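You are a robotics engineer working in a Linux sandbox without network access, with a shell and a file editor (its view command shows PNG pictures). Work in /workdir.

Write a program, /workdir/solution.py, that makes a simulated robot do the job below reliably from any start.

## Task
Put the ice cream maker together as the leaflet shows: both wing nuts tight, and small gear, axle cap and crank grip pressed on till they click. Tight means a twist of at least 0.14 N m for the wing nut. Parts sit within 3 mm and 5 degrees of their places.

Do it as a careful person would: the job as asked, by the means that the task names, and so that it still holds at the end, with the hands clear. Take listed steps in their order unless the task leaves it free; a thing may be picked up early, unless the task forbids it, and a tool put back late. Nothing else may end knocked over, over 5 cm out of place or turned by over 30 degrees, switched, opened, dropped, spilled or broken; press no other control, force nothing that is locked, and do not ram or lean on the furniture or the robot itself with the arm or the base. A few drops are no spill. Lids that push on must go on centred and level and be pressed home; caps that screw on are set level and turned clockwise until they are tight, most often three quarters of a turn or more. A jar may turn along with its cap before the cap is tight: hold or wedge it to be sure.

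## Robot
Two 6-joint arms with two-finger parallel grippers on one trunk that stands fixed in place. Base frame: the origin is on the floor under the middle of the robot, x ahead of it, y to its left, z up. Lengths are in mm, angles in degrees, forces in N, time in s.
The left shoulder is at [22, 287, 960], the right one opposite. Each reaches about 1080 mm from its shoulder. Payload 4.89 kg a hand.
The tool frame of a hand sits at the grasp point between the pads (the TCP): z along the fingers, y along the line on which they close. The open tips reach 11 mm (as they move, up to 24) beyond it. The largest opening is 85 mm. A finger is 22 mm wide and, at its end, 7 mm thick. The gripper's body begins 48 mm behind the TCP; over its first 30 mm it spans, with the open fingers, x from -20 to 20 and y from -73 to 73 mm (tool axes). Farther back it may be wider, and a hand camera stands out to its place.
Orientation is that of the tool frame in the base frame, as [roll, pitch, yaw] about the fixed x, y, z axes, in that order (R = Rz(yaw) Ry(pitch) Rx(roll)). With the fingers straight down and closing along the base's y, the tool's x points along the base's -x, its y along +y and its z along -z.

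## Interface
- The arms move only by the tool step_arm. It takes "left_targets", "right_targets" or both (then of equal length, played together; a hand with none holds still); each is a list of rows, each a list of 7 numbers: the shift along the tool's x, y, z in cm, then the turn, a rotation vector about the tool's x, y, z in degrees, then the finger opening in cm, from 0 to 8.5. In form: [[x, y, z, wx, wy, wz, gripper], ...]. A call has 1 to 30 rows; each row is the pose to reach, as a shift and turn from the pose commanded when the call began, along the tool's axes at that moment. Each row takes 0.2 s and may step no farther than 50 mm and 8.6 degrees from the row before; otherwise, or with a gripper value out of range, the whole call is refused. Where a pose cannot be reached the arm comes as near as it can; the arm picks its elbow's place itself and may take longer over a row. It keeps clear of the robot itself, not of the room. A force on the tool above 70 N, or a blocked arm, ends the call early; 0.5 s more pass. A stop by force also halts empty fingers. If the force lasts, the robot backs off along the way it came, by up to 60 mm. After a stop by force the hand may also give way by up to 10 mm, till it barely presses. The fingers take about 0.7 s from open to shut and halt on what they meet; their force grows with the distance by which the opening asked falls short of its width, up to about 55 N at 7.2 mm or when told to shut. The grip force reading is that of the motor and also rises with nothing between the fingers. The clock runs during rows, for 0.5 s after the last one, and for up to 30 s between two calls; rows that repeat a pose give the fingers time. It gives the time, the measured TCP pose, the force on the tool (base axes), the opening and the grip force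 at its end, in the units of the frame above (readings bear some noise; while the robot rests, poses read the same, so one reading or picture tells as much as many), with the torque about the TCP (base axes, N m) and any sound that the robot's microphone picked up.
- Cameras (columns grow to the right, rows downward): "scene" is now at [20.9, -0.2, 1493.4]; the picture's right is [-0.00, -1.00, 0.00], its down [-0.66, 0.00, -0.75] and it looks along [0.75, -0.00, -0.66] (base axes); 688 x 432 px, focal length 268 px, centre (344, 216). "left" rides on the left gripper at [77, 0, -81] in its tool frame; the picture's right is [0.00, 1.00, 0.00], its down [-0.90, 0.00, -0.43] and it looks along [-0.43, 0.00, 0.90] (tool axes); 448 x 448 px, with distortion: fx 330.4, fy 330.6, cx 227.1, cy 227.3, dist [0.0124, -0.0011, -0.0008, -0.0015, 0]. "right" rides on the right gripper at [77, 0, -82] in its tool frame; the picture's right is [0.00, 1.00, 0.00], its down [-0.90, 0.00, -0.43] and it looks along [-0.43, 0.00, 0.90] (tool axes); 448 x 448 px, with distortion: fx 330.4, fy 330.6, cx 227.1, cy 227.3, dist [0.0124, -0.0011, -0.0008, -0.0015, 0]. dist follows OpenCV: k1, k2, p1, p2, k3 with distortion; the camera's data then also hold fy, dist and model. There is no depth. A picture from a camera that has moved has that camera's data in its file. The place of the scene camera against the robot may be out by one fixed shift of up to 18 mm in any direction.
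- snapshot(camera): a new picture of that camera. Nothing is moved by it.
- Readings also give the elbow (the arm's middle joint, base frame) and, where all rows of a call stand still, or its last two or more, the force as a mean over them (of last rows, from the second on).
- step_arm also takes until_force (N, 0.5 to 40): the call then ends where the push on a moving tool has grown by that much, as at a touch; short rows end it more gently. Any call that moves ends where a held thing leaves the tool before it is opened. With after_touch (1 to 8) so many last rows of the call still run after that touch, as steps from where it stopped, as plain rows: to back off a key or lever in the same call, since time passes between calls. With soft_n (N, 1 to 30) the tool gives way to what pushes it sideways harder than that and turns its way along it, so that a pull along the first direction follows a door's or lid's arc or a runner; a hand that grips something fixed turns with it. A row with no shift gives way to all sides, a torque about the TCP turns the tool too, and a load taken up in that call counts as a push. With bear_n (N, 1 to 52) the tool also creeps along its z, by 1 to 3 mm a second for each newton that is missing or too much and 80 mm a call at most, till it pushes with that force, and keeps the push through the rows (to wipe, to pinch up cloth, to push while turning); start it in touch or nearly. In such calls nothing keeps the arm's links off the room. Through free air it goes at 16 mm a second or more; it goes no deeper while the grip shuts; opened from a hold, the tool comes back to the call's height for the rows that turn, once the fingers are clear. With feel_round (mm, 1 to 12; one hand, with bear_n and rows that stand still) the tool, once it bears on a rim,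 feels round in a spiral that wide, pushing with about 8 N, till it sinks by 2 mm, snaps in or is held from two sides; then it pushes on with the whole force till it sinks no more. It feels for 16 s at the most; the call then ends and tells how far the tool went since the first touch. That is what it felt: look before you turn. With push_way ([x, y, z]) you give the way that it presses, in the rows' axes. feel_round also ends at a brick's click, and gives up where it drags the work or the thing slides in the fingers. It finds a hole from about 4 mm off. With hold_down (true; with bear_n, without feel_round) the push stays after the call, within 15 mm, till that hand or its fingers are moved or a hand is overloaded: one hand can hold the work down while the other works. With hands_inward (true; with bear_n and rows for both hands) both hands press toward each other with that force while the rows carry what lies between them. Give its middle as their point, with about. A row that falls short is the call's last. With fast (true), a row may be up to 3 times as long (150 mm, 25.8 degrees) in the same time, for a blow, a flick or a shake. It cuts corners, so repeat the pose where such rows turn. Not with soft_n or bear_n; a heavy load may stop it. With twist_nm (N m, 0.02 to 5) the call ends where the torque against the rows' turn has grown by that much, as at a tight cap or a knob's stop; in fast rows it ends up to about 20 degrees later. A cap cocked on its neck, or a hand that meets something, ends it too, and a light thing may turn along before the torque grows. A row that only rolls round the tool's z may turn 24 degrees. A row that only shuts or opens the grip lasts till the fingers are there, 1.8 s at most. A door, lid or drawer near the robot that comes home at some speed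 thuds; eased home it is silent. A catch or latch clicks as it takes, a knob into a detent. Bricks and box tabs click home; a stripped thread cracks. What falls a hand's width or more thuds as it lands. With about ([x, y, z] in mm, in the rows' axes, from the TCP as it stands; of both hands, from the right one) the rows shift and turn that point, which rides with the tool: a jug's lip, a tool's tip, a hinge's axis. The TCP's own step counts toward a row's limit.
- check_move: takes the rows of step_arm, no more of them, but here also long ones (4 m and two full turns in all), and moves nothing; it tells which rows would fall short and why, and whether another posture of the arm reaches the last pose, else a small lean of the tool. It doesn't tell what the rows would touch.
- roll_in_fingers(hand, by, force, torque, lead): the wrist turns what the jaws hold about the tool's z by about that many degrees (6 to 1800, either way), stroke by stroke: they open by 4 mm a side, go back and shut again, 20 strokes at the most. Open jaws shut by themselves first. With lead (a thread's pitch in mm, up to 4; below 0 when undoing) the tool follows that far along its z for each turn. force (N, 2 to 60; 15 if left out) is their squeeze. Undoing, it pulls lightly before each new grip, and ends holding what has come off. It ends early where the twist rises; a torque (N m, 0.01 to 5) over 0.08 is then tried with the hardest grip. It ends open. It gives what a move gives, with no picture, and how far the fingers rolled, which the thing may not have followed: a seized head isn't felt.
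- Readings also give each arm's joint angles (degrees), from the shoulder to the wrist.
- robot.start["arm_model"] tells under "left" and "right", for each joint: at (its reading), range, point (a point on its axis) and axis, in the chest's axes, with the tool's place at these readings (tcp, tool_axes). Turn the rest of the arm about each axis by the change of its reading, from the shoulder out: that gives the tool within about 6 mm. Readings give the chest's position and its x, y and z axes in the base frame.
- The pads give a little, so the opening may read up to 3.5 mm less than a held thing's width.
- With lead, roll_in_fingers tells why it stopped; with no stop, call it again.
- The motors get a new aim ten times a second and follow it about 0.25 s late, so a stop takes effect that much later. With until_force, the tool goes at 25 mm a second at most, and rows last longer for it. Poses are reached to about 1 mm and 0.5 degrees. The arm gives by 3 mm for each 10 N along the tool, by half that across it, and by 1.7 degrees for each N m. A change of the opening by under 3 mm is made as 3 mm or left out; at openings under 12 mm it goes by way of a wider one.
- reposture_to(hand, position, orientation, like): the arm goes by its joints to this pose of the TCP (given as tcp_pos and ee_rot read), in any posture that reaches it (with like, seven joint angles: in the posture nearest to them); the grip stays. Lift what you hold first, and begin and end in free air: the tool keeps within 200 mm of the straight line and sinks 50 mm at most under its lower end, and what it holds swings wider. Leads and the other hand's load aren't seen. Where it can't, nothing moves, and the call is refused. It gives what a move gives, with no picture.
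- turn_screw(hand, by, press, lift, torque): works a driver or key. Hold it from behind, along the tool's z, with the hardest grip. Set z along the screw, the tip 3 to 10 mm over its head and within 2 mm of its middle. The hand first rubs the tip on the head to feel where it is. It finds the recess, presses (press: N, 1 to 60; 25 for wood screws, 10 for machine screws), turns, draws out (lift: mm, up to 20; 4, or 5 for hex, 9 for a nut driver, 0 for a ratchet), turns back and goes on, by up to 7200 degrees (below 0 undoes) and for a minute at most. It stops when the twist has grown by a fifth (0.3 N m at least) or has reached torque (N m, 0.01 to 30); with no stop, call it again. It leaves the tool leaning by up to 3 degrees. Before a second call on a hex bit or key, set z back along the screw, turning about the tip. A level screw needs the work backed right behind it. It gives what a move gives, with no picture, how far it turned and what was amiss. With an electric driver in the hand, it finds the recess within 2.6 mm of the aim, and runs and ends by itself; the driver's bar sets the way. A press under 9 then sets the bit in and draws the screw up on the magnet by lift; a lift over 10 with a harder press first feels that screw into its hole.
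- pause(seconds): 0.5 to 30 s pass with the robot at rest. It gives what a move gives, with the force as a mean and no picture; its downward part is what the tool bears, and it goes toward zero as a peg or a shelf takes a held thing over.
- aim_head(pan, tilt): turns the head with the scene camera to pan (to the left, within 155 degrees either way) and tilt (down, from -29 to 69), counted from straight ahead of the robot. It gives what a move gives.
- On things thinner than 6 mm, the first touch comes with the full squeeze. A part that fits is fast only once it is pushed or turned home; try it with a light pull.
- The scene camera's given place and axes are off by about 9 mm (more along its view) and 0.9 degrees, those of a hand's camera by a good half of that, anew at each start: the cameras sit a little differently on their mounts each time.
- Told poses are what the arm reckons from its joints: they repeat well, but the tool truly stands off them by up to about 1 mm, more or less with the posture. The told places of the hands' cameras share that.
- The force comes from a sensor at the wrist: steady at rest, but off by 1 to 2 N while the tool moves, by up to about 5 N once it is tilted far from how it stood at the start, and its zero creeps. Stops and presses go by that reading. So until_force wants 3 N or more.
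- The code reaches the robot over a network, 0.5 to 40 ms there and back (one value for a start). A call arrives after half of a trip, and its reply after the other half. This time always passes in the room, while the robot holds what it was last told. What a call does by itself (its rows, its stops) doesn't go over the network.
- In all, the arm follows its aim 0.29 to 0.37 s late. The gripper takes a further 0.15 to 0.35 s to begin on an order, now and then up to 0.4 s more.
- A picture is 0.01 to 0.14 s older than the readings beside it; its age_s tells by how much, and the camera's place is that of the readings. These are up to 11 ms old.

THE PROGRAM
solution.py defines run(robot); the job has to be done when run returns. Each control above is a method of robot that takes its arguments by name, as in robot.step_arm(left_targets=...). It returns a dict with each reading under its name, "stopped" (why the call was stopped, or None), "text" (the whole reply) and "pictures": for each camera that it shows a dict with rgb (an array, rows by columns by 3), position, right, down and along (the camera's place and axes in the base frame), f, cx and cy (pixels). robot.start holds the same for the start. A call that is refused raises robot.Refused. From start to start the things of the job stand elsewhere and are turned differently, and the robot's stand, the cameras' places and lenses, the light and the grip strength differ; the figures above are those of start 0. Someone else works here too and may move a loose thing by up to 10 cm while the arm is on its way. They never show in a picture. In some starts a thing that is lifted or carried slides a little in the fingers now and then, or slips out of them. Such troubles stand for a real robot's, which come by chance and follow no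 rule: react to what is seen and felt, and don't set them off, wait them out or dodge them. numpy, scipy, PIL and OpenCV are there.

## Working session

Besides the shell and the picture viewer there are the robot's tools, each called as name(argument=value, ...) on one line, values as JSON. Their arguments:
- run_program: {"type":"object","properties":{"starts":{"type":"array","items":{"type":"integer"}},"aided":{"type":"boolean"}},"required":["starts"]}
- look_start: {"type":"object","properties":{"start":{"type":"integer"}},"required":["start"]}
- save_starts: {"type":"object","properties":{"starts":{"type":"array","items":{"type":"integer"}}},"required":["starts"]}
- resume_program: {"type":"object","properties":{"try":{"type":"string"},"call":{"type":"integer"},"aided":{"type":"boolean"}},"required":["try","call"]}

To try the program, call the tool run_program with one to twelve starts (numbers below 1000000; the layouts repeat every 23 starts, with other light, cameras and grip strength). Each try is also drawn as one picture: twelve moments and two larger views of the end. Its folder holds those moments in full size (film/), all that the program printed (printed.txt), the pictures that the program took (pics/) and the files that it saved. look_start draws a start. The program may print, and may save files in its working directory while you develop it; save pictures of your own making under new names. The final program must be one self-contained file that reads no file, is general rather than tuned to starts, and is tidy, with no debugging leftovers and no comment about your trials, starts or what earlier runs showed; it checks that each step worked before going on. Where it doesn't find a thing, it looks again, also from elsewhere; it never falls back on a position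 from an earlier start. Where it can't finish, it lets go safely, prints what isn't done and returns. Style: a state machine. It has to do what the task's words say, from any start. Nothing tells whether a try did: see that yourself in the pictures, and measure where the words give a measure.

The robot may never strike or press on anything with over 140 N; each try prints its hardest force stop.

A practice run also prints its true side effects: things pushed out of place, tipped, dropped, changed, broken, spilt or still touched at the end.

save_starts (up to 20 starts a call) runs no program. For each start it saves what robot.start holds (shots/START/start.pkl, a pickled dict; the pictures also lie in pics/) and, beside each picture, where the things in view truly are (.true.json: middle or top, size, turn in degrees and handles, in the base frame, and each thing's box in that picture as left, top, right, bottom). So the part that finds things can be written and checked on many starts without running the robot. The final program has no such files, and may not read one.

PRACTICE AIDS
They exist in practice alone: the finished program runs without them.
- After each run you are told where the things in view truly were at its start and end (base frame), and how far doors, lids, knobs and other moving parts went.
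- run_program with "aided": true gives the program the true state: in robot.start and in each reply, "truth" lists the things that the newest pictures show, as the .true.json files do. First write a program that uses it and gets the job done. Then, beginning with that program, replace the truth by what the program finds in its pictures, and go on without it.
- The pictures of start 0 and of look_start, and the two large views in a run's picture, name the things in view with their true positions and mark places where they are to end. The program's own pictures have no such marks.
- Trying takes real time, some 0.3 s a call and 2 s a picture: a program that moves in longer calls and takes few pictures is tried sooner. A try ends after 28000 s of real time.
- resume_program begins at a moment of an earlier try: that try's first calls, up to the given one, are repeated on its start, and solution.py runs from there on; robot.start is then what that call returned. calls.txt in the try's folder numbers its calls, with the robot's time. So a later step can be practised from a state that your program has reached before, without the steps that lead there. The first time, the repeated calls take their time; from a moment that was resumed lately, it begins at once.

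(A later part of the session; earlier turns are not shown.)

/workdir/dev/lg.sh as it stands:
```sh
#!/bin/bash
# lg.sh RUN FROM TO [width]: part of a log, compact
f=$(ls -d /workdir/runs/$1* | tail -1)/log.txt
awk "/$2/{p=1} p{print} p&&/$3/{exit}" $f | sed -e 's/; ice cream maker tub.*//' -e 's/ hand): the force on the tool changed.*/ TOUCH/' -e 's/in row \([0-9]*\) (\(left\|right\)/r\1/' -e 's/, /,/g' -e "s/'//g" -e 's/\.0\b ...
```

run_program(starts=[139,142,144,148,150,151,154,155,156,157,158,160], aided=true)

```text
start 139: the program ran to its end; ended at 951 s after 403 calls; force stops 0; side effects: none; picture: runs/026_start139/film.png
truly, at the start (base frame, mm): cream can middle [811.0, 177.0, 798.0], turned 73.0 degrees; dasher middle [725.0, 170.0, 820.0], turned -90.0 degrees; can cover middle [718.0, 411.0, 770.0], turned 102.0 degrees; gear bridge middle [890.0, -309.0, 782.0], turned -33.0 degrees; flanged bush middle [869.0, 402.0, 767.0], turned -23.0 degrees; wheel spacer middle [742.0, 280.0, 763.0], turned -176.0 degrees; crank wheel middle [690.0, -46.0, 774.0], turned 83.0 degrees; wing nut middle [693.0, 73.0, 766.0], turned -154.0 degrees; wing nut middle [651.0, 323.0, 766.0], turned -54.0 degrees; small gear middle [745.0, -290.0, 764.0], turned -90.0 degrees; axle cap middle [680.0, -285.0, 767.0], turned -90.0 degrees; crank grip middle [734.0, -227.0, 770.0], turned -55.0 degrees
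truly, at the end (base frame, mm): cream can middle [834.0, -16.0, 810.0], turned 125.0 degrees; can cover middle [835.0, -16.0, 854.0], turned -178.0 degrees; gear bridge middle [856.0, -15.0, 886.0], turned -89.0 degrees; wheel spacer middle [729.0, 260.0, 763.0], turned -175.0 degrees; crank wheel middle [686.0, -67.0, 774.0], turned 84.0 degrees; small gear middle [747.0, -309.0, 764.0], turned -89.0 degrees; axle cap middle [682.0, -306.0, 767.0], turned -89.0 degrees; crank grip middle [738.0, -244.0, 770.0], turned 24.0 degrees
truly, parts that move: kitchen scale tare button slides from 0 (shut) to 2 (open) mm: -0 at the start, -0 to -0 on the way, -0 at the end
Not done: wheel spacer, small gear, crank wheel, axle cap, crank grip
setbacks 8 cpu 208 ["Trouble('the part is not where it was')", "Trouble('the part is not where it was')", "Trouble('the part has moved')", "Trouble('the part is caught')", "Trouble('the part has moved')", "Trouble('the part is not where it was')", "Trouble('the part is not where it was')", "Trouble('the part is not where it was')"]

start 142: the program ran to its end; ended at 602 s after 312 calls; force stops 0; side effects: none; picture: runs/026_start142/film.png
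truly, at the start (base frame, mm): cream can middle [837.0, 172.0, 798.0], turned 26.0 degrees; dasher middle [725.0, 170.0, 820.0], turned -90.0 degrees; can cover middle [870.0, 290.0, 770.0], turned -90.0 degrees; gear bridge middle [861.0, -230.0, 786.0], turned -90.0 degrees; flanged bush middle [791.0, 411.0, 767.0], turned 78.0 degrees; crank wheel middle [715.0, -180.0, 774.0], turned -90.0 degrees; wing nut middle [728.0, 88.0, 766.0], turned -145.0 degrees; wing nut middle [644.0, 173.0, 768.0], turned -49.0 degrees; small gear middle [833.0, -382.0, 764.0], turned -162.0 degrees; axle cap middle [680.0, -285.0, 767.0], turned -90.0 degrees; crank grip middle [700.0, -330.0, 770.0], turned 176.0 degrees; ice cream maker work board middle [790.0, 0.0, 774.0], turned -90.0 degrees
truly, at the end (base frame, mm): cream can middle [774.0, 37.0, 810.0], turned -2.0 degrees; can cover middle [775.0, 37.0, 854.0], turned -65.0 degrees; gear bridge middle [780.0, 16.0, 886.0], turned -161.0 degrees; flanged bush middle [791.0, 411.0, 767.0], turned 78.0 degrees; crank wheel middle [715.0, -180.0, 774.0], turned -90.0 degrees; wing nut middle [812.0, -96.0, 765.0], turned -50.0 degrees; small gear middle [833.0, -382.0, 764.0], turned -162.0 degrees; axle cap middle [680.0, -285.0, 767.0], turned -90.0 degrees; crank grip middle [699.0, -334.0, 770.0], turned -106.0 degrees
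truly, parts that move: kitchen scale tare button slides from 0 (shut) to 2 (open) mm: -0 at the start, -0 to -0 on the way, -0 at the end
Not done: right wing nut, flanged bush, wheel spacer, small gear, crank wheel, axle cap, crank grip
setbacks 8 cpu 98 ["Trouble('the machine is not where it was')", "Trouble('the machine is not where it was')", "Trouble('the machine is not where it was')", "Trouble('the machine is not where it was')", "Trouble('the machine is not where it was')", "Trouble('the machine is not where it was')", "Trouble('the machine is not where it was')", "Trouble('the machine is not where it was')"]

start 144: the program ran to its end; ended at 1151 s after 563 calls; force stops 0; side effects: none; picture: runs/026_start144/film.png
truly, at the start (base frame, mm): cream can middle [891.0, 204.0, 798.0], turned -166.0 degrees; dasher middle [775.0, 220.0, 820.0], turned -90.0 degrees; can cover middle [916.0, 435.0, 770.0], turned -130.0 degrees; gear bridge middle [911.0, -180.0, 786.0], turned -90.0 degrees; flanged bush middle [905.0, 318.0, 767.0], turned -40.0 degrees; wheel spacer middle [815.0, 415.0, 763.0], turned 12.0 degrees; crank wheel middle [793.0, -104.0, 774.0], turned -16.0 degrees; wing nut middle [964.0, 334.0, 766.0], turned -177.0 degrees; wing nut middle [680.0, 407.0, 757.0], turned -96.0 degrees; small gear middle [841.0, -326.0, 764.0], turned -1.0 degrees; axle cap middle [710.0, -273.0, 767.0], turned -19.0 degrees; crank grip middle [781.0, -202.0, 770.0], turned 18.0 degrees
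truly, at the end (base frame, mm): cream can middle [892.0, 49.0, 810.0], turned -138.0 degrees; dasher middle [892.0, 49.0, 835.0], turned 80.0 degrees; can cover middle [892.0, 50.0, 854.0], turned -100.0 degrees; gear bridge middle [913.0, 48.0, 886.0], turned -93.0 degrees; flanged bush middle [892.0, 49.0, 876.0], turned -64.0 degrees; crank wheel middle [948.0, 46.0, 900.0], turned -93.0 degrees; wing nut middle [888.0, -24.0, 885.0], turned 60.0 degrees; wing nut middle [895.0, 123.0, 885.0], turned -116.0 degrees; small gear middle [892.0, 49.0, 890.0], turned -57.0 degrees; axle cap middle [948.0, 46.0, 904.0], turned 37.0 degrees; crank grip middle [979.0, 45.0, 913.0], turned 107.0 degrees
truly, parts that move: kitchen scale tare button slides from 0 (shut) to 2 (open) mm: -0 at the start, -0 to -0 on the way, -0 at the end
setbacks 2 cpu 118 ["Trouble('the part is not in the hand')", "Trouble('the part finds no way in')"]

start 148: the program ran to its end; ended at 993 s after 463 calls; force stops 0; side effects: none; picture: runs/026_start148/film.png
truly, at the start (base frame, mm): cream can middle [932.0, 305.0, 798.0], turned -83.0 degrees; dasher middle [725.0, 270.0, 820.0], turned -90.0 degrees; can cover middle [852.0, 484.0, 770.0], turned -10.0 degrees; gear bridge middle [887.0, -141.0, 786.0], turned -25.0 degrees; wheel spacer middle [756.0, 476.0, 763.0], turned -176.0 degrees; crank wheel middle [694.0, -38.0, 774.0], turned -105.0 degrees; wing nut middle [651.0, 443.0, 766.0], turned 84.0 degrees; small gear middle [840.0, -271.0, 764.0], turned -18.0 degrees; axle cap middle [666.0, -124.0, 767.0], turned -35.0 degrees; crank grip middle [709.0, -221.0, 770.0], turned -94.0 degrees; ice cream maker work board middle [790.0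, 100.0, 774.0], turned -90.0 degrees; ice cream maker tub middle [840.0, 100.0, 824.0], turned -90.0 degrees
truly, at the end (base frame, mm): cream can middle [839.0, 102.0, 810.0], turned -87.0 degrees; dasher middle [839.0, 102.0, 835.0], turned 89.0 degrees; can cover middle [840.0, 102.0, 854.0], turned -7.0 degrees; gear bridge middle [861.0, 102.0, 886.0], turned -91.0 degrees; flanged bush middle [840.0, 102.0, 876.0], turned -67.0 degrees; crank wheel middle [896.0, 102.0, 900.0], turned -92.0 degrees; wing nut middle [838.0, 28.0, 885.0], turned -15.0 degrees; wing nut middle [840.0, 175.0, 885.0], turned -103.0 degrees; small gear middle [839.0, 102.0, 890.0], turned 90.0 degrees; axle cap middle [896.0, 102.0, 904.0], turned -40.0 degrees; crank grip middle [927.0, 101.0, 913.0], turned -113.0 degrees
truly, parts that move: kitchen scale tare button slides from 0 (shut) to 2 (open) mm: -0 at the start, -0 to -0 on the way, -0 at the end
setbacks 0 cpu 123 []

start 150: the program ran to its end; ended at 1226 s after 560 calls; force stops 0; side effects: none; picture: runs/026_start150/film.png
truly, at the start (base frame, mm): cream can middle [920.0, 170.0, 798.0], turned -90.0 degrees; dasher middle [775.0, 170.0, 820.0], turned -90.0 degrees; can cover middle [920.0, 290.0, 770.0], turned -90.0 degrees; gear bridge middle [916.0, -319.0, 783.0], turned -116.0 degrees; flanged bush middle [894.0, 395.0, 767.0], turned -12.0 degrees; wheel spacer middle [823.0, 394.0, 763.0], turned 37.0 degrees; crank wheel middle [730.0, -130.0, 774.0], turned -133.0 degrees; wing nut middle [1009.0, 225.0, 757.0], turned 1.0 degrees; wing nut middle [723.0, 260.0, 766.0], turned 165.0 degrees; small gear middle [811.0, -303.0, 764.0], turned 149.0 degrees; axle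 cap middle [711.0, -231.0, 767.0], turned -133.0 degrees; crank grip middle [760.0, -355.0, 777.0], turned -90.0 degrees; ice cream maker work board middle [840.0, 0.0, 774.0], turned -90.0 degrees; ice cream maker tub middle [890.0, 0.0, 824.0], turned -90.0 degrees
truly, at the end (base frame, mm): cream can middle [892.0, 5.0, 810.0], turned -68.0 degrees; dasher middle [892.0, 5.0, 835.0], turned 91.0 degrees; can cover middle [892.0, 5.0, 854.0], turned -48.0 degrees; gear bridge middle [914.0, 4.0, 886.0], turned -89.0 degrees; flanged bush middle [893.0, 4.0, 876.0], turned 44.0 degrees; crank wheel middle [949.0, 5.0, 900.0], turned -88.0 degrees; wing nut middle [893.0, -69.0, 885.0], turned -51.0 degrees; wing nut middle [891.0, 78.0, 885.0], turned -156.0 degrees; small gear middle [892.0, 4.0, 890.0], turned 91.0 degrees; crank grip middle [980.0, 5.0, 913.0], turned 179.0 degrees
truly, parts that move: kitchen scale tare button slides from 0 (shut) to 2 (open) mm: -0 at the start, -0 to -0 on the way, -0 at the end
setbacks 2 cpu 161 ["Trouble('the part finds no way in')", "Trouble('the move was cut short: stopped in row 6 (left han"]

start 151: the program ran to its end; ended at 989 s after 463 calls; force stops 0; side effects: none; picture: runs/026_start151/film.png
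truly, at the start (base frame, mm): cream can middle [938.0, 321.0, 798.0], turned 114.0 degrees; dasher middle [725.0, 270.0, 820.0], turned -90.0 degrees; can cover middle [865.0, 501.0, 770.0], turned 92.0 degrees; gear bridge middle [824.0, -231.0, 783.0], turned 88.0 degrees; flanged bush middle [739.0, 403.0, 767.0], turned -73.0 degrees; wheel spacer middle [788.0, 532.0, 754.0], turned 66.0 degrees; crank wheel middle [691.0, -83.0, 774.0], turned 141.0 degrees; wing nut middle [688.0, 308.0, 766.0], turned -164.0 degrees; wing nut middle [655.0, 424.0, 766.0], turned 140.0 degrees; small gear middle [944.0, -167.0, 763.0], turned -5.0 degrees; axle cap middle [680.0, -185.0, 767.0], turned -90.0 degrees; crank grip middle [689.0, 23.0, 770.0], turned 35.0 degrees; ice cream maker tub middle [840.0, 100.0, 824.0], turned -90.0 degrees; ice cream maker work board middle [790.0, 100.0, 774.0], turned -90.0 degrees
truly, at the end (base frame, mm): cream can middle [842.0, 100.0, 810.0], turned 109.0 degrees; dasher middle [842.0, 100.0, 835.0], turned 90.0 degrees; can cover middle [842.0, 100.0, 854.0], turned 95.0 degrees; gear bridge middle [864.0, 99.0, 886.0], turned -90.0 degrees; flanged bush middle [843.0, 100.0, 876.0], turned -67.0 degrees; wheel spacer middle [899.0, 99.0, 880.0], turned 24.0 degrees; crank wheel middle [899.0, 99.0, 900.0], turned -92.0 degrees; wing nut middle [842.0, 173.0, 885.0], turned 53.0 degrees; wing nut middle [841.0, 26.0, 885.0], turned 166.0 degrees; small gear middle [842.0, 100.0, 890.0], turned -18.0 degrees; axle cap middle [899.0, 99.0, 904.0], turned -82.0 degrees; crank grip middle [930.0, 98.0, 913.0], turned 107.0 degrees
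truly, parts that move: kitchen scale tare button slides from 0 (shut) to 2 (open) mm: -0 at the start, -0 to -0 on the way, -0 at the end
setbacks 0 cpu 121 []

start 154: the program ran to its end; ended at 946 s after 433 calls; force stops 0; side effects: none; picture: runs/026_start154/film.png
truly, at the start (base frame, mm): cream can middle [926.0, 116.0, 798.0], turned 75.0 degrees; dasher middle [725.0, 120.0, 820.0], turned -90.0 degrees; can cover middle [898.0, 232.0, 770.0], turned 96.0 degrees; gear bridge middle [863.0, -388.0, 783.0], turned 129.0 degrees; flanged bush middle [792.0, 217.0, 767.0], turned -180.0 degrees; wheel spacer middle [878.0, 313.0, 763.0], turned 66.0 degrees; crank wheel middle [764.0, -200.0, 774.0], turned 163.0 degrees; wing nut middle [760.0, 89.0, 766.0], turned 76.0 degrees; wing nut middle [648.0, 341.0, 766.0], turned -179.0 degrees; small gear middle [784.0, -418.0, 764.0], turned -26.0 degrees; axle cap middle [680.0, -335.0, 767.0], turned -90.0 degrees; crank grip middle [727.0, -340.0, 770.0], turned -124.0 degrees; ice cream maker work board middle [790.0, -50.0, 774.0], turned -90.0 degrees; ice cream maker tub middle [840.0, -50.0, 824.0], turned -90.0 degrees
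truly, at the end (base frame, mm): cream can middle [892.0, -70.0, 810.0], turned 30.0 degrees; dasher middle [892.0, -71.0, 835.0], turned 45.0 degrees; can cover middle [892.0, -71.0, 854.0], turned 90.0 degrees; gear bridge middle [906.0, -85.0, 886.0], turned -134.0 degrees; wheel spacer middle [878.0, 313.0, 763.0], turned 66.0 degrees; crank wheel middle [764.0, -200.0, 774.0], turned 163.0 degrees; wing nut middle [841.0, -124.0, 885.0], turned 22.0 degrees; wing nut middle [942.0, -16.0, 885.0], turned -54.0 degrees; small gear middle [784.0, -418.0, 764.0], turned -26.0 degrees; axle cap middle [680.0, -335.0, 767.0], turned -90.0 degrees; crank grip middle [731.0, -343.0, 770.0], turned -46.0 degrees
truly, parts that move: kitchen scale tare button slides from 0 (shut) to 2 (open) mm: -0 at the start, -0 to -0 on the way, -0 at the end
Not done: flanged bush, wheel spacer, small gear, crank wheel, axle cap, crank grip
setbacks 8 cpu 142 ["Trouble('the move was cut short: stopped in row 6 (left han", "Trouble('the move was cut short: stopped in row 8 (left han", "Trouble('the machine is not where it was')", "Trouble('the machine is not where it was')", "Trouble('the machine is not where it was')", "Trouble('the machine is not where it was')", "Trouble('the machine is not where it was')", "Trouble('the machine is not where it was')"]

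start 155: the program ran to its end; ended at 1031 s after 440 calls; force stops 0; side effects: none; picture: runs/026_start155/film.png
truly, at the start (base frame, mm): cream can middle [833.0, 86.0, 798.0], turned 54.0 degrees; dasher middle [725.0, 70.0, 820.0], turned -90.0 degrees; can cover middle [842.0, 227.0, 770.0], turned -6.0 degrees; gear bridge middle [928.0, -392.0, 781.0], turned -108.0 degrees; flanged bush middle [748.0, 334.0, 758.0], turned -24.0 degrees; wheel spacer middle [801.0, 307.0, 763.0], turned -173.0 degrees; crank wheel middle [697.0, -211.0, 774.0], turned 178.0 degrees; wing nut middle [955.0, 203.0, 757.0], turned 61.0 degrees; wing nut middle [661.0, 219.0, 766.0], turned -95.0 degrees; small gear middle [781.0, -432.0, 764.0], turned 49.0 degrees; axle cap middle [670.0, -374.0, 767.0], turned -41.0 degrees; crank grip middle [680.0, -459.0, 770.0], turned 31.0 degrees
truly, at the end (base frame, mm): cream can middle [885.0, -114.0, 810.0], turned -24.0 degrees; dasher middle [884.0, -114.0, 835.0], turned 43.0 degrees; can cover middle [885.0, -115.0, 854.0], turned 33.0 degrees; gear bridge middle [898.0, -131.0, 886.0], turned -138.0 degrees; wheel spacer middle [801.0, 307.0, 763.0], turned -173.0 degrees; crank wheel middle [697.0, -211.0, 774.0], turned 178.0 degrees; wing nut middle [939.0, -65.0, 885.0], turned 104.0 degrees; wing nut middle [829.0, -163.0, 885.0], turned -16.0 degrees; small gear middle [781.0, -432.0, 764.0], turned 49.0 degrees; axle cap middle [670.0, -374.0, 767.0], turned -41.0 degrees; crank grip middle [683.0, -463.0, 770.0], turned -47.0 degrees
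truly, parts that move: salad spinner crank turns from 0 (shut) to 360 (open) degrees: 0 at the start, 0 to 0 on the way, 0 at the end; kitchen scale tare button slides from 0 (shut) to 2 (open) mm: -0 at the start, -0 to -0 on the way, -0 at the end
Not done: flanged bush, wheel spacer, small gear, crank wheel, axle cap, crank grip
setbacks 8 cpu 158 ["Trouble('the move was cut short: stopped in row 8 (right ha", "Trouble('the part has moved')", "Trouble('the part is not where it was')", "Trouble('the part keeps shifting in the hand')", "Trouble('the fingers met something')", "Trouble('the machine is not where it was')", "Trouble('the machine is not where it was')", "Trouble('the machine is not where it was')"]

start 156: the program ran to its end; ended at 964 s after 470 calls; force stops 0; side effects: none; picture: runs/026_start156/film.png
truly, at the start (base frame, mm): cream can middle [854.0, 265.0, 798.0], turned 12.0 degrees; dasher middle [725.0, 270.0, 820.0], turned -90.0 degrees; can cover middle [896.0, 487.0, 770.0], turned -48.0 degrees; gear bridge middle [890.0, -191.0, 783.0], turned -35.0 degrees; flanged bush middle [737.0, 502.0, 767.0], turned -64.0 degrees; wheel spacer middle [738.0, 416.0, 763.0], turned 159.0 degrees; crank wheel middle [681.0, 14.0, 774.0], turned 147.0 degrees; wing nut middle [678.0, 242.0, 766.0], turned -59.0 degrees; wing nut middle [642.0, 285.0, 768.0], turned -180.0 degrees; small gear middle [743.0, -277.0, 764.0], turned -148.0 degrees; axle cap middle [662.0, -94.0, 767.0], turned 45.0 degrees; crank grip middle [788.0, -43.0, 770.0], turned -43.0 degrees; ice cream maker work board middle [790.0, 100.0, 774.0], turned -90.0 degrees; ice cream maker tub middle [840.0, 100.0, 824.0], turned -90.0 degrees
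truly, at the end (base frame, mm): cream can middle [841.0, 100.0, 810.0], turned 62.0 degrees; dasher middle [841.0, 100.0, 835.0], turned 89.0 degrees; can cover middle [841.0, 101.0, 854.0], turned -58.0 degrees; gear bridge middle [863.0, 100.0, 886.0], turned -91.0 degrees; flanged bush middle [842.0, 101.0, 876.0], turned -71.0 degrees; crank wheel middle [898.0, 99.0, 900.0], turned -93.0 degrees; wing nut middle [842.0, 174.0, 885.0], turned -109.0 degrees; wing nut middle [840.0, 27.0, 885.0], turned 75.0 degrees; small gear middle [842.0, 101.0, 890.0], turned 90.0 degrees; axle cap middle [899.0, 100.0, 904.0], turned 50.0 degrees; crank grip middle [929.0, 98.0, 913.0], turned -111.0 degrees
truly, parts that move: kitchen scale tare button slides from 0 (shut) to 2 (open) mm: -0 at the start, -0 to -0 on the way, -0 at the end
setbacks 2 cpu 108 ["Trouble('the fingers met something')", "Trouble('the part is not where it was')"]

start 157: the program ran to its end; ended at 1041 s after 492 calls; force stops 0; side effects: none; picture: runs/026_start157/film.png
truly, at the start (base frame, mm): cream can middle [841.0, 171.0, 798.0], turned 7.0 degrees; dasher middle [725.0, 170.0, 820.0], turned -90.0 degrees; can cover middle [794.0, 397.0, 770.0], turned 106.0 degrees; gear bridge middle [867.0, -203.0, 786.0], turned -110.0 degrees; flanged bush middle [873.0, 274.0, 767.0], turned 81.0 degrees; wheel spacer middle [713.0, 395.0, 763.0], turned -3.0 degrees; crank wheel middle [682.0, -222.0, 774.0], turned -40.0 degrees; wing nut middle [688.0, 303.0, 766.0], turned -8.0 degrees; wing nut middle [658.0, 399.0, 766.0], turned -132.0 degrees; small gear middle [812.0, -346.0, 764.0], turned -169.0 degrees; axle cap middle [668.0, -317.0, 767.0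], turned -145.0 degrees; crank grip middle [726.0, -110.0, 770.0], turned -90.0 degrees; ice cream maker work board middle [790.0, 0.0, 774.0], turned -90.0 degrees; ice cream maker tub middle [840.0, 0.0, 824.0], turned -90.0 degrees
truly, at the end (base frame, mm): cream can middle [841.0, 3.0, 810.0], turned 36.0 degrees; dasher middle [842.0, 3.0, 835.0], turned 88.0 degrees; can cover middle [842.0, 3.0, 854.0], turned -177.0 degrees; gear bridge middle [863.0, 2.0, 886.0], turned -92.0 degrees; flanged bush middle [842.0, 3.0, 876.0], turned -172.0 degrees; wheel spacer middle [898.0, 1.0, 880.0], turned 118.0 degrees; crank wheel middle [898.0, 1.0, 900.0], turned -93.0 degrees; wing nut middle [843.0, 77.0, 885.0], turned -98.0 degrees; wing nut middle [839.0, -70.0, 885.0], turned 43.0 degrees; small gear middle [842.0, 3.0, 890.0], turned 88.0 degrees; axle cap middle [899.0, 1.0, 904.0], turned 26.0 degrees; crank grip middle [929.0, 0.0, 913.0], turned -128.0 degrees
setbacks 0 cpu 105 []

start 158: the program ran to its end; ended at 969 s after 474 calls; force stops 0; side effects: none; picture: runs/026_start158/film.png
truly, at the start (base frame, mm): cream can middle [923.0, 104.0, 798.0], turned 169.0 degrees; dasher middle [725.0, 120.0, 820.0], turned -90.0 degrees; can cover middle [869.0, 349.0, 770.0], turned -81.0 degrees; gear bridge middle [859.0, -269.0, 783.0], turned 93.0 degrees; flanged bush middle [744.0, 216.0, 767.0], turned 51.0 degrees; wheel spacer middle [739.0, 329.0, 763.0], turned -22.0 degrees; crank wheel middle [687.0, -225.0, 774.0], turned 106.0 degrees; wing nut middle [856.0, 194.0, 766.0], turned 84.0 degrees; wing nut middle [671.0, 282.0, 766.0], turned -56.0 degrees; small gear middle [831.0, -412.0, 764.0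], turned 36.0 degrees; axle cap middle [680.0, -335.0, 767.0], turned -90.0 degrees; crank grip middle [685.0, -393.0, 770.0], turned 93.0 degrees
truly, at the end (base frame, mm): cream can middle [840.0, -51.0, 810.0], turned 164.0 degrees; dasher middle [840.0, -51.0, 835.0], turned 89.0 degrees; can cover middle [840.0, -51.0, 854.0], turned -24.0 degrees; gear bridge middle [862.0, -52.0, 886.0], turned -91.0 degrees; flanged bush middle [840.0, -51.0, 876.0], turned 21.0 degrees; wheel spacer middle [897.0, -52.0, 880.0], turned 95.0 degrees; crank wheel middle [897.0, -52.0, 900.0], turned -91.0 degrees; wing nut middle [839.0, -124.0, 885.0], turned -102.0 degrees; wing nut middle [842.0, 23.0, 885.0], turned -13.0 degrees; small gear middle [840.0, -51.0, 890.0], turned 53.0 degrees; crank grip middle [928.0, -53.0, 913.0], turned 125.0 degrees
truly, parts that move: kitchen scale tare button slides from 0 (shut) to 2 (open) mm: -0 at the start, -0 to -0 on the way, -0 at the end
setbacks 0 cpu 103 []

start 160: the program ran to its end; ended at 1082 s after 507 calls; force stops 0; side effects: none; picture: runs/026_start160/film.png
truly, at the start (base frame, mm): cream can middle [870.0, 270.0, 798.0], turned -90.0 degrees; dasher middle [725.0, 270.0, 820.0], turned -90.0 degrees; can cover middle [865.0, 424.0, 770.0], turned -70.0 degrees; gear bridge middle [802.0, -219.0, 785.0], turned 54.0 degrees; flanged bush middle [760.0, 469.0, 767.0], turned -5.0 degrees; wheel spacer middle [857.0, 507.0, 763.0], turned 82.0 degrees; crank wheel middle [749.0, -51.0, 774.0], turned 2.0 degrees; wing nut middle [699.0, 411.0, 766.0], turned 86.0 degrees; wing nut middle [621.0, 337.0, 756.0], turned -73.0 degrees; small gear middle [744.0, -190.0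, 764.0], turned -89.0 degrees; axle cap middle [668.0, -158.0, 767.0], turned -157.0 degrees; crank grip middle [731.0, 26.0, 770.0], turned -158.0 degrees; ice cream maker tub middle [840.0, 100.0, 824.0], turned -90.0 degrees; ice cream maker work board middle [790.0, 100.0, 774.0], turned -90.0 degrees
truly, at the end (base frame, mm): cream can middle [840.0, 98.0, 810.0], turned -62.0 degrees; dasher middle [840.0, 98.0, 835.0], turned 89.0 degrees; can cover middle [840.0, 98.0, 854.0], turned -74.0 degrees; gear bridge middle [861.0, 98.0, 886.0], turned -90.0 degrees; flanged bush middle [840.0, 98.0, 876.0], turned -8.0 degrees; crank wheel middle [896.0, 98.0, 900.0], turned -91.0 degrees; wing nut middle [840.0, 172.0, 885.0], turned 48.0 degrees; wing nut middle [840.0, 25.0, 885.0], turned -15.0 degrees; small gear middle [840.0, 98.0, 890.0], turned -90.0 degrees; axle cap middle [897.0, 98.0, 904.0], turned -150.0 degrees; crank grip middle [927.0, 97.0, 913.0], turned -109.0 degrees
truly, parts that move: kitchen scale tare button slides from 0 (shut) to 2 (open) mm: -0 at the start, -0 to -0 on the way, -0 at the end; white tart box right side turns from 90 (shut) to 0 (open) degrees: 0 at the start, 0 to 0 on the way, 0 at the end; white tart box right back ear turns from 90 (shut) to 0 (open) degrees: 0 at the start, 0 to 0 on the way, 0 at the end; white tart box right front ear turns from 90 (shut) to 0 (open) degrees: -0 at the start, -0 to -0 on the way, -0 at the end
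setbacks 1 cpu 128 ["Trouble('the part is not in the hand')"]
```

```bash
cd /workdir; dev/lg.sh 026_start142 '== screw' 'TROUBLE' 150 | grep -v truth | grep -v 'n9 p' | cut -c1-130 | head -150
```

```text
== screw left wing nut call 190 time 381
 . 191 [384.5] l n12 p[841,74.2,943.1] F[0,-0.1,1.1] T[0.03,0,0.01] w44 
machine 0.52 [840.8 1.2 759.4] tilt 0 yaw -0.7 #45
 base bridge 0.59 [ 0. -0.2 108.5] tilt 0.2 yaw -0.2 #46
 . 193 [385.4] l n1 p[842,73.4,930.7] F[1.1,0.1,1.6] T[0,0.14,0] w44 
 . 194 [387.4] l n7 {uf5} p[841.8,73.7,907.9] F[1.1,-0.4,1.5] T[0.08,0.16,0] w44 
 . 195 [388.4] l n2 p[842,74.5,907.9] F[1.2,-0.8,1.6] T[0.13,0.17,0] w44 
 . 196 [390.4] l n5 {twist_nm: 0.1} p[841.7,74.4,907.9] F[-0.4,-0.2,0.9] T[0.05,0.12,0.01] w17.2 
stroke 0 angle 95.08 twist 0
 . 198 [396.8] l n9 {twist_nm: 0.1} p[842.1,74.7,908.2] F[0.8,0.2,1.4] T[-0.03,0.07,-0.01] w17.2 
stroke 1 angle 95.38 twist 0
 . 200 [403.4] l n9 {twist_nm: 0.1} p[842.1,75.3,907.9] F[1.9,0.1,1.4] T[0.09,0.2,0.02] w17.2 
stroke 2 angle 95.28 twist 0
 . 202 [409.6] l n9 {twist_nm: 0.1} p[842.1,75.1,908.2] F[1,-0.2,1.4] T[0.1,0.14,0.03] w17.5 
stroke 3 angle 95.18 twist 0
 . 204 [415.8] l n9 {twist_nm: 0.1} p[842.1,74.9,908] F[1.6,-0.8,0.7] T[0.12,0.18,0.01] w17.5 
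stroke 4 angle 95.08 twist 0
 . 206 [421.6] l n9 {twist_nm: 0.1} p[842,74.7,908.3] F[1.6,-0.5,1.1] T[0.03,0.08,0.01] w16.8 
stroke 5 angle 95.28 twist 0
 . 208 [427.4] l n9 {twist_nm: 0.1} p[842.1,74.8,907.8] F[1.4,-1.2,0.8] T[0.05,0.15,0.01] w17.2 
stroke 6 angle 95.28 twist 0
 . 210 [433.2] l n9 {twist_nm: 0.1} p[842.3,74.9,907.9] F[1,0.4,1] T[-0.03,0.12,0.01] w17.2 
stroke 7 angle 94.98 twist 0
 . 212 [439.9] l n9 {twist_nm: 0.1} p[842.2,75.1,907.8] F[0.3,0.4,1] T[-0.01,0.04,0.02] w17.5 
stroke 8 angle 94.78 twist 0
 . 214 [445.6] l n9 {twist_nm: 0.1} p[842.3,75.2,907.8] F[1.1,-0.4,-1] T[0.07,0.12,0.01] w17.5 
stroke 9 angle 95.08 twist 0
 . 216 [451.8] l n9 {twist_nm: 0.1} p[842.3,75,908] F[0.3,0.2,1.8] T[-0.02,0.03,0] w16.8 
stroke 10 angle 95.08 twist 0
 . 218 [457.8] l n9 {twist_nm: 0.1} p[842.2,75.3,907.8] F[0.7,0.2,0.5] T[0.01,0.09,0.02] w17.2 
stroke 11 angle 94.88 twist 0
 . 220 [466.8] l n22 {twist_nm: 0.1} p[842.3,75.2,908] F[0.1,0.2,0.9] T[0.01,0.02,0.01] w17.2 
stroke 12 angle 95.28 twist 0
 . 222 [472.3] l n21 {twist_nm: 0.1} p[842,74.7,908.5] F[1.2,-0.6,0.6] T[0.09,0.18,-0.01] w17.2 r7 hand): the torque grew by the a
 . 223 [473.3] l n2 p[841.9,74.7,908.3] F[0.5,0.3,1.2] T[-0.03,0.11,-0.01] w17.2 
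 . 224 [475.1] l n2 p[841.9,74.7,908.3] F[1,-0.1,1.2] T[0.03,0.13,-0.01] w17.2 
 . 225 [476.1] l n2 p[842,74.8,908.3] F[0.8,-0.4,1] T[0.07,0.1,0] w17.2 
 . 226 [477.1] l n2 p[841.9,74.8,908.4] F[0.8,-0.1,0.6] T[0.03,0.12,-0.01] w17.2 
 . 227 [478.1] l n2 p[842,74.8,908.4] F[0.7,-0.1,0.9] T[0.02,0.1,-0.01] w17.2 
 . 228 [479.9] l n2 p[841.2,72.5,909.8] F[-1.6,-4.5,2.6] T[-0.08,0.05,-0.07] w6.5 
 . 229 [480.3] l n2 p[842.5,74.5,908.9] F[1.3,0.3,1.1] T[-0.04,0.21,0] w16.8 r1 hand): the held thing left the tool; the commanded
 . 230 [482.1] l n15 {twist_nm: 0.1} p[842.4,73.2,908.5] F[1.1,-0.3,0.5] T[0.05,0.16,-0.02] w16.8 r7 hand): the torque grew by the
 . 231 [483.7] l n2 p[842.4,73.5,908.6] F[1,0,0.7] T[0.01,0.13,-0.02] w17.2 
 . 232 [484.7] l n2 p[842.4,73.4,908.5] F[1.5,0.1,1.1] T[-0.01,0.19,0.09] w18 
 . 233 [486.5] l n2 p[842.7,73.1,908.4] F[0.6,-0.4,0.3] T[0.05,0.09,-0.01] w17.5 
 . 234 [487.5] l n2 p[842.7,73,908.6] F[0.4,-0.2,0.6] T[0.03,0.05,-0.01] w17.5 
 . 235 [488.5] l n2 p[842.7,73,908.6] F[0.7,-0.7,0.9] T[0.12,0.09,-0.02] w17.5 
 . 236 [489.5] l n2 p[842.7,73,908.6] F[1.6,0.3,0.7] T[-0.03,0.23,-0.01] w17.5 
 . 237 [490.5] l n2 p[842.7,73,908.6] F[1.6,-0.2,1] T[0.04,0.23,-0.01] w17.5 
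 . 238 [491.5] l n2 p[842.8,73.2,908.7] F[1.3,0.3,0.2] T[-0.03,0.18,0] w17.5 
 . 239 [492.5] l n2 p[842.8,73.1,908.8] F[0.8,-0.5,0.7] T[0.09,0.11,-0.01] w17.5 
 . 240 [493.5] l n2 p[842.7,72.9,908.8] F[0.3,-0.7,0.6] T[0,0.07,0] w17.5 
 . 241 [495.1] l n2 p[842.5,73.1,909] F[1,-0.4,0.7] T[0.07,0.15,-0.01] w25.2 
 . 242 [496.1] l n2 p[842.1,73,909.3] F[0,-1,0.5] T[0.1,0.1,0.05] w17.2 
 . 243 [497.7] l n2 p[842.1,73.1,909.4] F[0.9,0.1,0.2] T[-0.11,0.07,0.12] w16 
 . 244 [498.8] l n6 {twist_nm: 0.1} p[842.1,73.5,909.7] F[0.1,-0.7,0.5] T[0.08,0.04,-0.03] w14 r4 hand): the torque grew by the am
 . 245 [500.4] l n2 p[842,73.8,909.4] F[0.8,-0.7,0.6] T[0.13,0.08,-0.01] w16.5 
 . 246 [501.4] l n2 p[841.9,73.8,909.4] F[0.2,-0.6,0.1] T[0.1,0.04,0] w16.5 
 . 247 [502.4] l n2 p[842.1,74.1,909.5] F[1.1,0.7,0.9] T[0.04,0.08,-0.01] w16.8 
 . 248 [503.4] l n2 p[842.6,74.5,909.5] F[2.1,0.8,0.6] T[0.12,0.14,0.02] w16.8 
 . 249 [504.4] l n2 p[843.1,74.1,909.5] F[2.6,1.9,1.2] T[0.05,0.02,0.03] w16.8 
 . 250 [505.4] l n2 p[843.3,74.4,909.6] F[4.5,1,0.2] T[0.07,0.02,0.07] w17.2 
 . 251 [506.5] l n2 p[843.6,74.3,909.9] F[6.6,1.8,1.6] T[0.05,0.05,0.09] w17.5 
 . 252 [507.5] l n2 p[844.2,73.9,910] F[6.7,1.7,1.7] T[-0.02,-0.07,0.1] w18 
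 . 253 [509.1] l n2 p[843.1,74,909.6] F[2.9,1.4,0.3] T[-0.05,-0.11,0.08] w18.5 
 . 254 [510.1] l n2 p[843.5,73.2,909.5] F[4.3,0.2,1.7] T[0.02,0.04,0.23] w18.5 
stroke 13 angle 87.58 twist 0.24
 . 255 [511.7] l n2 p[841.9,73.4,909.5] F[1.1,0.3,0.6] T[-0.03,0.16,0] w44 
 . 256 [513.1] l n4 p[841.8,73.6,943.7] F[1.2,-0.1,0.3] T[0.01,0.18,-0.03] w44 
== check left wing nut call 256 time 513.1
 . 257 [514.9] l n5 p[851.4,114.8,980.2] F[1,-0.3,0.5] T[0.08,0.15,-0.08] w85.2 
 . 259 [517.8] l n11 p[812.3,103.4,980.1] F[1.6,-0.6,2.3] T[0.21,0.28,-0.05] w85.2 
machine 0.08 [841.7 0.5 759.3] tilt 0 yaw -0.7 #47
machine 0.16 [778.1 40.8 759.2] tilt 0 yaw 9.5 #48
!! TROUBLE Trouble(the machine is not where it was)
```

```bash
cd /workdir && for s in 154 155; do echo "--- $s"; grep -E '^(== (screw|check)|!!|machine|stroke.*twist 0\.)' runs/026_start$s/log.txt | awk '/screw/{p=1} p' | cut -c1-90 | head -24; done; dev/lg.sh 026_start154 '== screw right' '== check' 150 | grep -v truth | grep -v 'n9 p' | cut -c1-100 | tail -22
```

```text
--- 154
== screw left wing nut call 240 time 499.3
machine 0.54 [840.5 -50.8 759.1] tilt 0.0 yaw -1.4 #52
stroke 12 angle 16.64 twist 0.25
== check left wing nut call 276 time 600.9
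machine 0.56 [841.  -50.7 759.1] tilt 0.0 yaw -1.8 #54
machine 0.46 [840.6 -51.1 760. ] tilt 0.0 yaw -2.0 #70
machine 0.44 [840.7 -51.2 760. ] tilt 0.0 yaw -1.9 #73
== check right wing nut call 332 time 736.0
machine 0.42 [840.6 -51.1 759.1] tilt 0.0 yaw -2.2 #75
== screw right wing nut call 336 time 740.9
machine 0.49 [840.3 -51.8 759.8] tilt 0.0 yaw -2.1 #77
stroke 13 angle 17.74 twist 0.36
== check right wing nut call 382 time 852.1
machine 0.05 [839.6 -53.2 758.9] tilt 0.0 yaw -1.3 #79
machine 0.17 [892.2 -69.7 759. ] tilt 0.0 yaw 13.8 #80
!! TROUBLE Trouble('the machine is not where it was')
machine 0.05 [839.9 -51.8 758.9] tilt 0.0 yaw -1.4 #84
machine 0.05 [839.9 -51.8 758.9] tilt 0.0 yaw -1.4 #85
== check flanged bush call 407 time 900.7
machine 0.04 [840.4 -51.7 758.9] tilt 0.0 yaw -3.0 #87
machine 0.18 [891.6 -69.7 758.9] tilt 0.0 yaw -10.4 #88
!! TROUBLE Trouble('the machine is not where it was')
== check flanged bush call 412 time 910.3
machine 0.08 [840.  -52.  758.9] tilt 0.0 yaw -2.0 #89
--- 155
== screw left wing nut call 252 time 569.5
machine 0.4 [ 841.8 -100.6  759. ] tilt 0.0 yaw -1.0 #57
stroke 12 angle 86.92 twist 0.29
== check left wing nut call 287 time 675.0
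machine 0.44 [ 842.4 -100.8  759.2] tilt 0.0 yaw -1.7 #59
!! TROUBLE Trouble('the fingers met something')
machine 0.32 [ 842. -101.  759.] tilt 0.0 yaw -1.3 #76
== check right wing nut call 332 time 803.2
machine 0.49 [ 841.9 -101.4  759. ] tilt 0.0 yaw -1.2 #78
== screw right wing nut call 336 time 808.3
machine 0.37 [ 841.9 -101.3  759. ] tilt 0.0 yaw -1.1 #80
stroke 13 angle 109.22 twist 0.2
== check right wing nut call 402 time 955.8
machine 0.07 [ 843.4 -101.1  758.9] tilt 0.0 yaw -1.2 #82
machine 0.07 [ 843.4 -101.1  758.9] tilt 0.0 yaw -1.2 #83
!! TROUBLE Trouble('the machine is not where it was')
machine 0.07 [ 842.1 -101.6  758.9] tilt 0.0 yaw -0.9 #87
machine 0.07 [ 842.1 -101.6  758.9] tilt 0.0 yaw -0.9 #88
== check flanged bush call 429 time 1008.6
machine 0.07 [ 841.7 -101.8  758.9] tilt 0.0 yaw -0.6 #90
machine 0.2 [ 883.9 -113.4  758.9] tilt 0.0 yaw -16.8 #91
!! TROUBLE Trouble('the machine is not where it was')
== check flanged bush call 434 time 1019.2
machine 0.08 [ 841.9 -101.7  758.9] tilt 0.0 yaw -0.8 #92
 . 363 [818.9] r n9 {twist_nm: 0.1} p[839,-125.2,907.7] F[-0.2,-0.3,-0.6] T[0.05,-0.01,0.03] w16.9 
stroke 11 angle 95.04 twist 0
 . 365 [827] r n21 {twist_nm: 0.1} p[839,-125.1,907.3] F[-0.7,-0.3,-0.3] T[0.07,-0.07,0.03] w17.2 
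stroke 12 angle 94.64 twist 0
 . 367 [832.7] r n22 {twist_nm: 0.1} p[838.9,-125.3,907.5] F[0.2,-0.1,0.3] T[0.02,0.06,0.03] w17.2 r
 . 368 [833.8] r n2 p[838.9,-125.2,907.6] F[-0.4,-0.2,0.2] T[0.05,-0.03,0] w17.2 
 . 369 [834.9] r n2 p[838.9,-125.2,907.5] F[0,-0.3,0] T[0.05,0.02,0.07] w17.7 
 . 370 [836.6] r n2 p[838.8,-125.2,907.5] F[-0.5,-0.5,0] T[0.08,-0.05,0.02] w17.9 
 . 371 [837.7] r n2 p[838.8,-125.2,907.5] F[-0.2,-0.1,0.2] T[0.02,-0.01,0.02] w17.9 
 . 372 [838.8] r n2 p[838.8,-125.2,907.5] F[-0.3,-0.2,0.3] T[0.04,-0.04,0.02] w17.9 
 . 373 [840.5] r n2 p[838,-123.5,907.5] F[-1,3,0.4] T[0.18,0.03,0.08] w13.3 
 . 374 [841.3] r n2 p[838.7,-125.6,907.3] F[-0.1,0,0] T[0.02,-0.01,-0.01] w17.9 r2 hand): the held t
 . 375 [842.7] r n13 {twist_nm: 0.1} p[837.6,-124.4,907.1] F[-1.9,0.2,0.3] T[0.08,0.05,0.09] w17.9 r
 . 376 [843.9] r n2 p[838,-124.6,907.1] F[-0.3,0.5,1.2] T[0.12,-0.05,0.02] w16.9 r2 hand): the held 
 . 377 [844.9] r n2 p[837.6,-124.4,906.9] F[-0.4,-0.1,0.3] T[0.11,0.03,0.02] w16.9 
 . 378 [846] r n2 p[837.7,-124.2,906.9] F[-2.8,0.2,0.9] T[0.09,0.06,0.05] w17.2 
 . 379 [847.1] r n2 p[837.2,-124.4,907] F[-3.3,0.8,0.5] T[0.11,0.03,0.16] w18.5 
 . 380 [849.2] r n2 p[837.5,-124,907.1] F[-1.2,3.3,0.6] T[0.31,-0.01,0.37] w15.6 
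stroke 13 angle 17.74 twist 0.36
 . 381 [850.6] r n2 p[837.8,-124.8,907] F[0.1,-0.1,0.2] T[0.02,0.03,-0.01] w43.7 
 . 382 [852.1] r n4 p[838.1,-124.7,942.6] F[0.1,-0.4,0.2] T[0.06,0.03,0] w43.7 
== check right wing nut call 382 time 852.1
```

```bash
cd /workdir && grep -E '^(== (look|pick|seek|survey)|!!|machine|look|ready|found)' runs/026_start139/log.txt | cut -c1-100 | tail -n +14 | head -100
```

```text
found gear 0.8 [ 745.  -290.3  763.7] tilt 0.0 yaw 0.1 roll 0
== look cream can call 30 time 40.1
look 0.73 [811.7 176.9 758.7] tilt 0.1 yaw -4.0 #0
== pick cream can call 35 time 78.0
ready 0.53 of 0.51 [-0.2 -0.5  0.1] tilt 0.6 yaw 0.0 #1
machine 0.47 [839.7  -0.8 758.6] tilt 0.0 yaw 0.4 #3
machine 0.4 [839.   -0.2 758.6] tilt 0.0 yaw 1.2 #5
machine 0.59 [840.4  -0.3 759. ] tilt 0.0 yaw -0.1 #6
== look dasher call 53 time 110.8
look 0.91 [725.7 169.9 759. ] tilt 0.1 yaw -0.0 #8
== pick dasher call 57 time 116.8
ready 0.69 of 0.71 [0.1 0.3 0. ] tilt 0.0 yaw 0.2 #9
machine 0.54 [840.6  -0.9 758.7] tilt 0.0 yaw 0.1 #11
machine 0.48 [840.7  -0.8 758.7] tilt 0.0 yaw 0.0 #14
machine 0.61 [840.7  -0.5 758.9] tilt 0.0 yaw -0.1 #16
== look can cover call 78 time 163.1
look 1.01 [718.7 410.9 759.4] tilt 0.3 yaw -2.3 #18
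== pick can cover call 82 time 169.9
ready 0.76 of 0.72 [-0.1  0.1 -0. ] tilt 0.5 yaw -0.2 #19
machine 0.44 [840.4  -0.8 758.7] tilt 0.0 yaw 0.0 #21
machine 0.56 [840.5  -0.5 758.9] tilt 0.0 yaw -0.1 #23
== look gear bridge call 97 time 201.8
look 0.98 [ 877.5 -327.5  763.4] tilt 4.4 yaw 57.0 #25
== pick gear bridge call 102 time 211.9
ready 0.52 of 0.53 [-0.3 -0.1  0.1] tilt 0.3 yaw 0.0 #26
machine 0.42 [841.2  -1.3 758.6] tilt 0.0 yaw 0.7 #28
machine 0.5 [840.9  -0.5 758.7] tilt 0.0 yaw 0.1 #29
== look left wing nut call 119 time 246.7
look 0.9 [657.2 329.7 765.9] tilt 90.5 yaw -54.8 #31
== pick left wing nut call 127 time 262.0
ready 0.58 of 0.63 [-0.2  0.1 -0. ] tilt 0.2 yaw 0.0 #32
== look left wing nut call 139 time 297.5
look 0.12 [715.5 349.8 765.6] tilt 89.9 yaw -74.6 #33
!! TROUBLE Trouble('the part is not where it was')
== look left wing nut call 148 time 315.2
look 0.29 [704.7  63.9 769. ] tilt 121.2 yaw -106.8 #34
!! TROUBLE Trouble('the part is not where it was')
== seek left wing nut call 155 time 328.2
found nut 0.95 [696.1  53.7 765.6] tilt 89.6 yaw -154.0 roll 17
found nut 0.5 [725.8 180.  763. ] tilt 55.2 yaw 57.4 roll -38
== look left wing nut call 162 time 338.2
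look 0.52 [722.1 180.3 759.6] tilt 7.5 yaw 4.8 #45
== pick left wing nut call 168 time 364.6
ready 0.1 of 0.24 [ 1.4 -0.6 -0. ] tilt 0.1 yaw 0.0 #46
!! TROUBLE Trouble('the part has moved')
== look left wing nut call 172 time 384.1
look 0.54 [723.8 180.9 759.4] tilt 10.5 yaw 4.8 #47
== pick left wing nut call 178 time 393.1
ready 0.15 of 0.27 [ 0.2 -0.3  0.1] tilt 0.0 yaw -0.1 #48
!! TROUBLE Trouble('the part is caught')
== look left wing nut call 187 time 424.1
look 0.53 [712.4 181.6 758.9] tilt 1.6 yaw 2.1 #49
== pick left wing nut call 193 time 433.3
ready 0.1 of 0.26 [0.9 0.1 0. ] tilt 0.1 yaw 0.0 #50
!! TROUBLE Trouble('the part has moved')
== look left wing nut call 196 time 454.0
look 0.43 [703.8 181.2 765.9] tilt 79.0 yaw 112.6 #51
!! TROUBLE Trouble('the part is not where it was')
== look left wing nut call 203 time 472.6
look 0.98 [691.5  46.  766. ] tilt 90.9 yaw -153.2 #52
== pick left wing nut call 209 time 481.6
ready 0.63 of 0.68 [-0.1  0.1  0.1] tilt 0.6 yaw -0.0 #53
== look left wing nut call 219 time 511.2
look 0.93 [705.   63.1 758.9] tilt 0.0 yaw 148.6 #54
== pick left wing nut call 227 time 525.9
ready 0.58 of 0.65 [ 0.1 -0.   0. ] tilt 0.0 yaw 0.1 #55
machine 0.22 [835.5 -13.3 758.9] tilt 0.0 yaw 4.1 #57
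machine 0.41 [835.2 -16.7 759.3] tilt 0.0 yaw 1.6 #58
machine 0.43 [835.5 -17.  758.7] tilt 0.0 yaw 1.7 #61
machine 0.59 [834.8 -16.2 758.8] tilt 0.0 yaw 1.7 #63
machine 0.49 [835.2 -15.9 758.7] tilt 0.0 yaw 1.7 #65
machine 0.59 [834.9 -15.5 758.9] tilt 0.0 yaw 0.9 #67
== seek right wing nut call 289 time 673.8
found nut 0.95 [698.5 330.8 767.6] tilt 0.0 yaw 179.2 roll -0
== look right wing nut call 296 time 685.0
look 0.95 [698.3 329.8 759. ] tilt 0.0 yaw 179.9 #79
== pick right wing nut call 302 time 720.4
ready 0.59 of 0.65 [0.1 0.5 0. ] tilt 0.2 yaw -0.3 #80
machine 0.45 [835.1 -15.5 758.7] tilt 0.0 yaw 0.4 #82
machine 0.57 [835.4 -15.7 759. ] tilt 0.0 yaw 0.6 #84
machine 0.44 [835.  -16.4 758.7] tilt 0.0 yaw 0.3 #86
machine 0.46 [835.2 -16.  758.8] tilt 0.0 yaw 0.3 #88
== look flanged bush call 356 time 856.0
look 0.29 [856.8 387.5 770.7] tilt 90.2 yaw 140.1 #90
!! TROUBLE Trouble('the part is not where it was')
== seek flanged bush call 364 time 871.9
found bush 0.91 [853.5 385.8 767.2] tilt 0.0 yaw 1.6 roll 0
== look flanged bush call 371 time 882.7
look 0.96 [853.3 385.6 759.1] tilt 0.0 yaw 6.5 #101
== pick flanged bush call 378 time 898.5
ready 0.68 of 0.65 [0.3 0.4 0. ] tilt 0.4 yaw -0.0 #102
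machine 0.51 [834.8 -15.9 758.8] tilt 0.0 yaw 0.3 #104
machine 0.54 [835.  -15.4 759. ] tilt 0.0 yaw 0.2 #106
== look wheel spacer call 394 time 931.1
look 0.21 [734.7 271.3 770.7] tilt 90.4 yaw 141.5 #108
!! TROUBLE Trouble('the part is not where it was')
```

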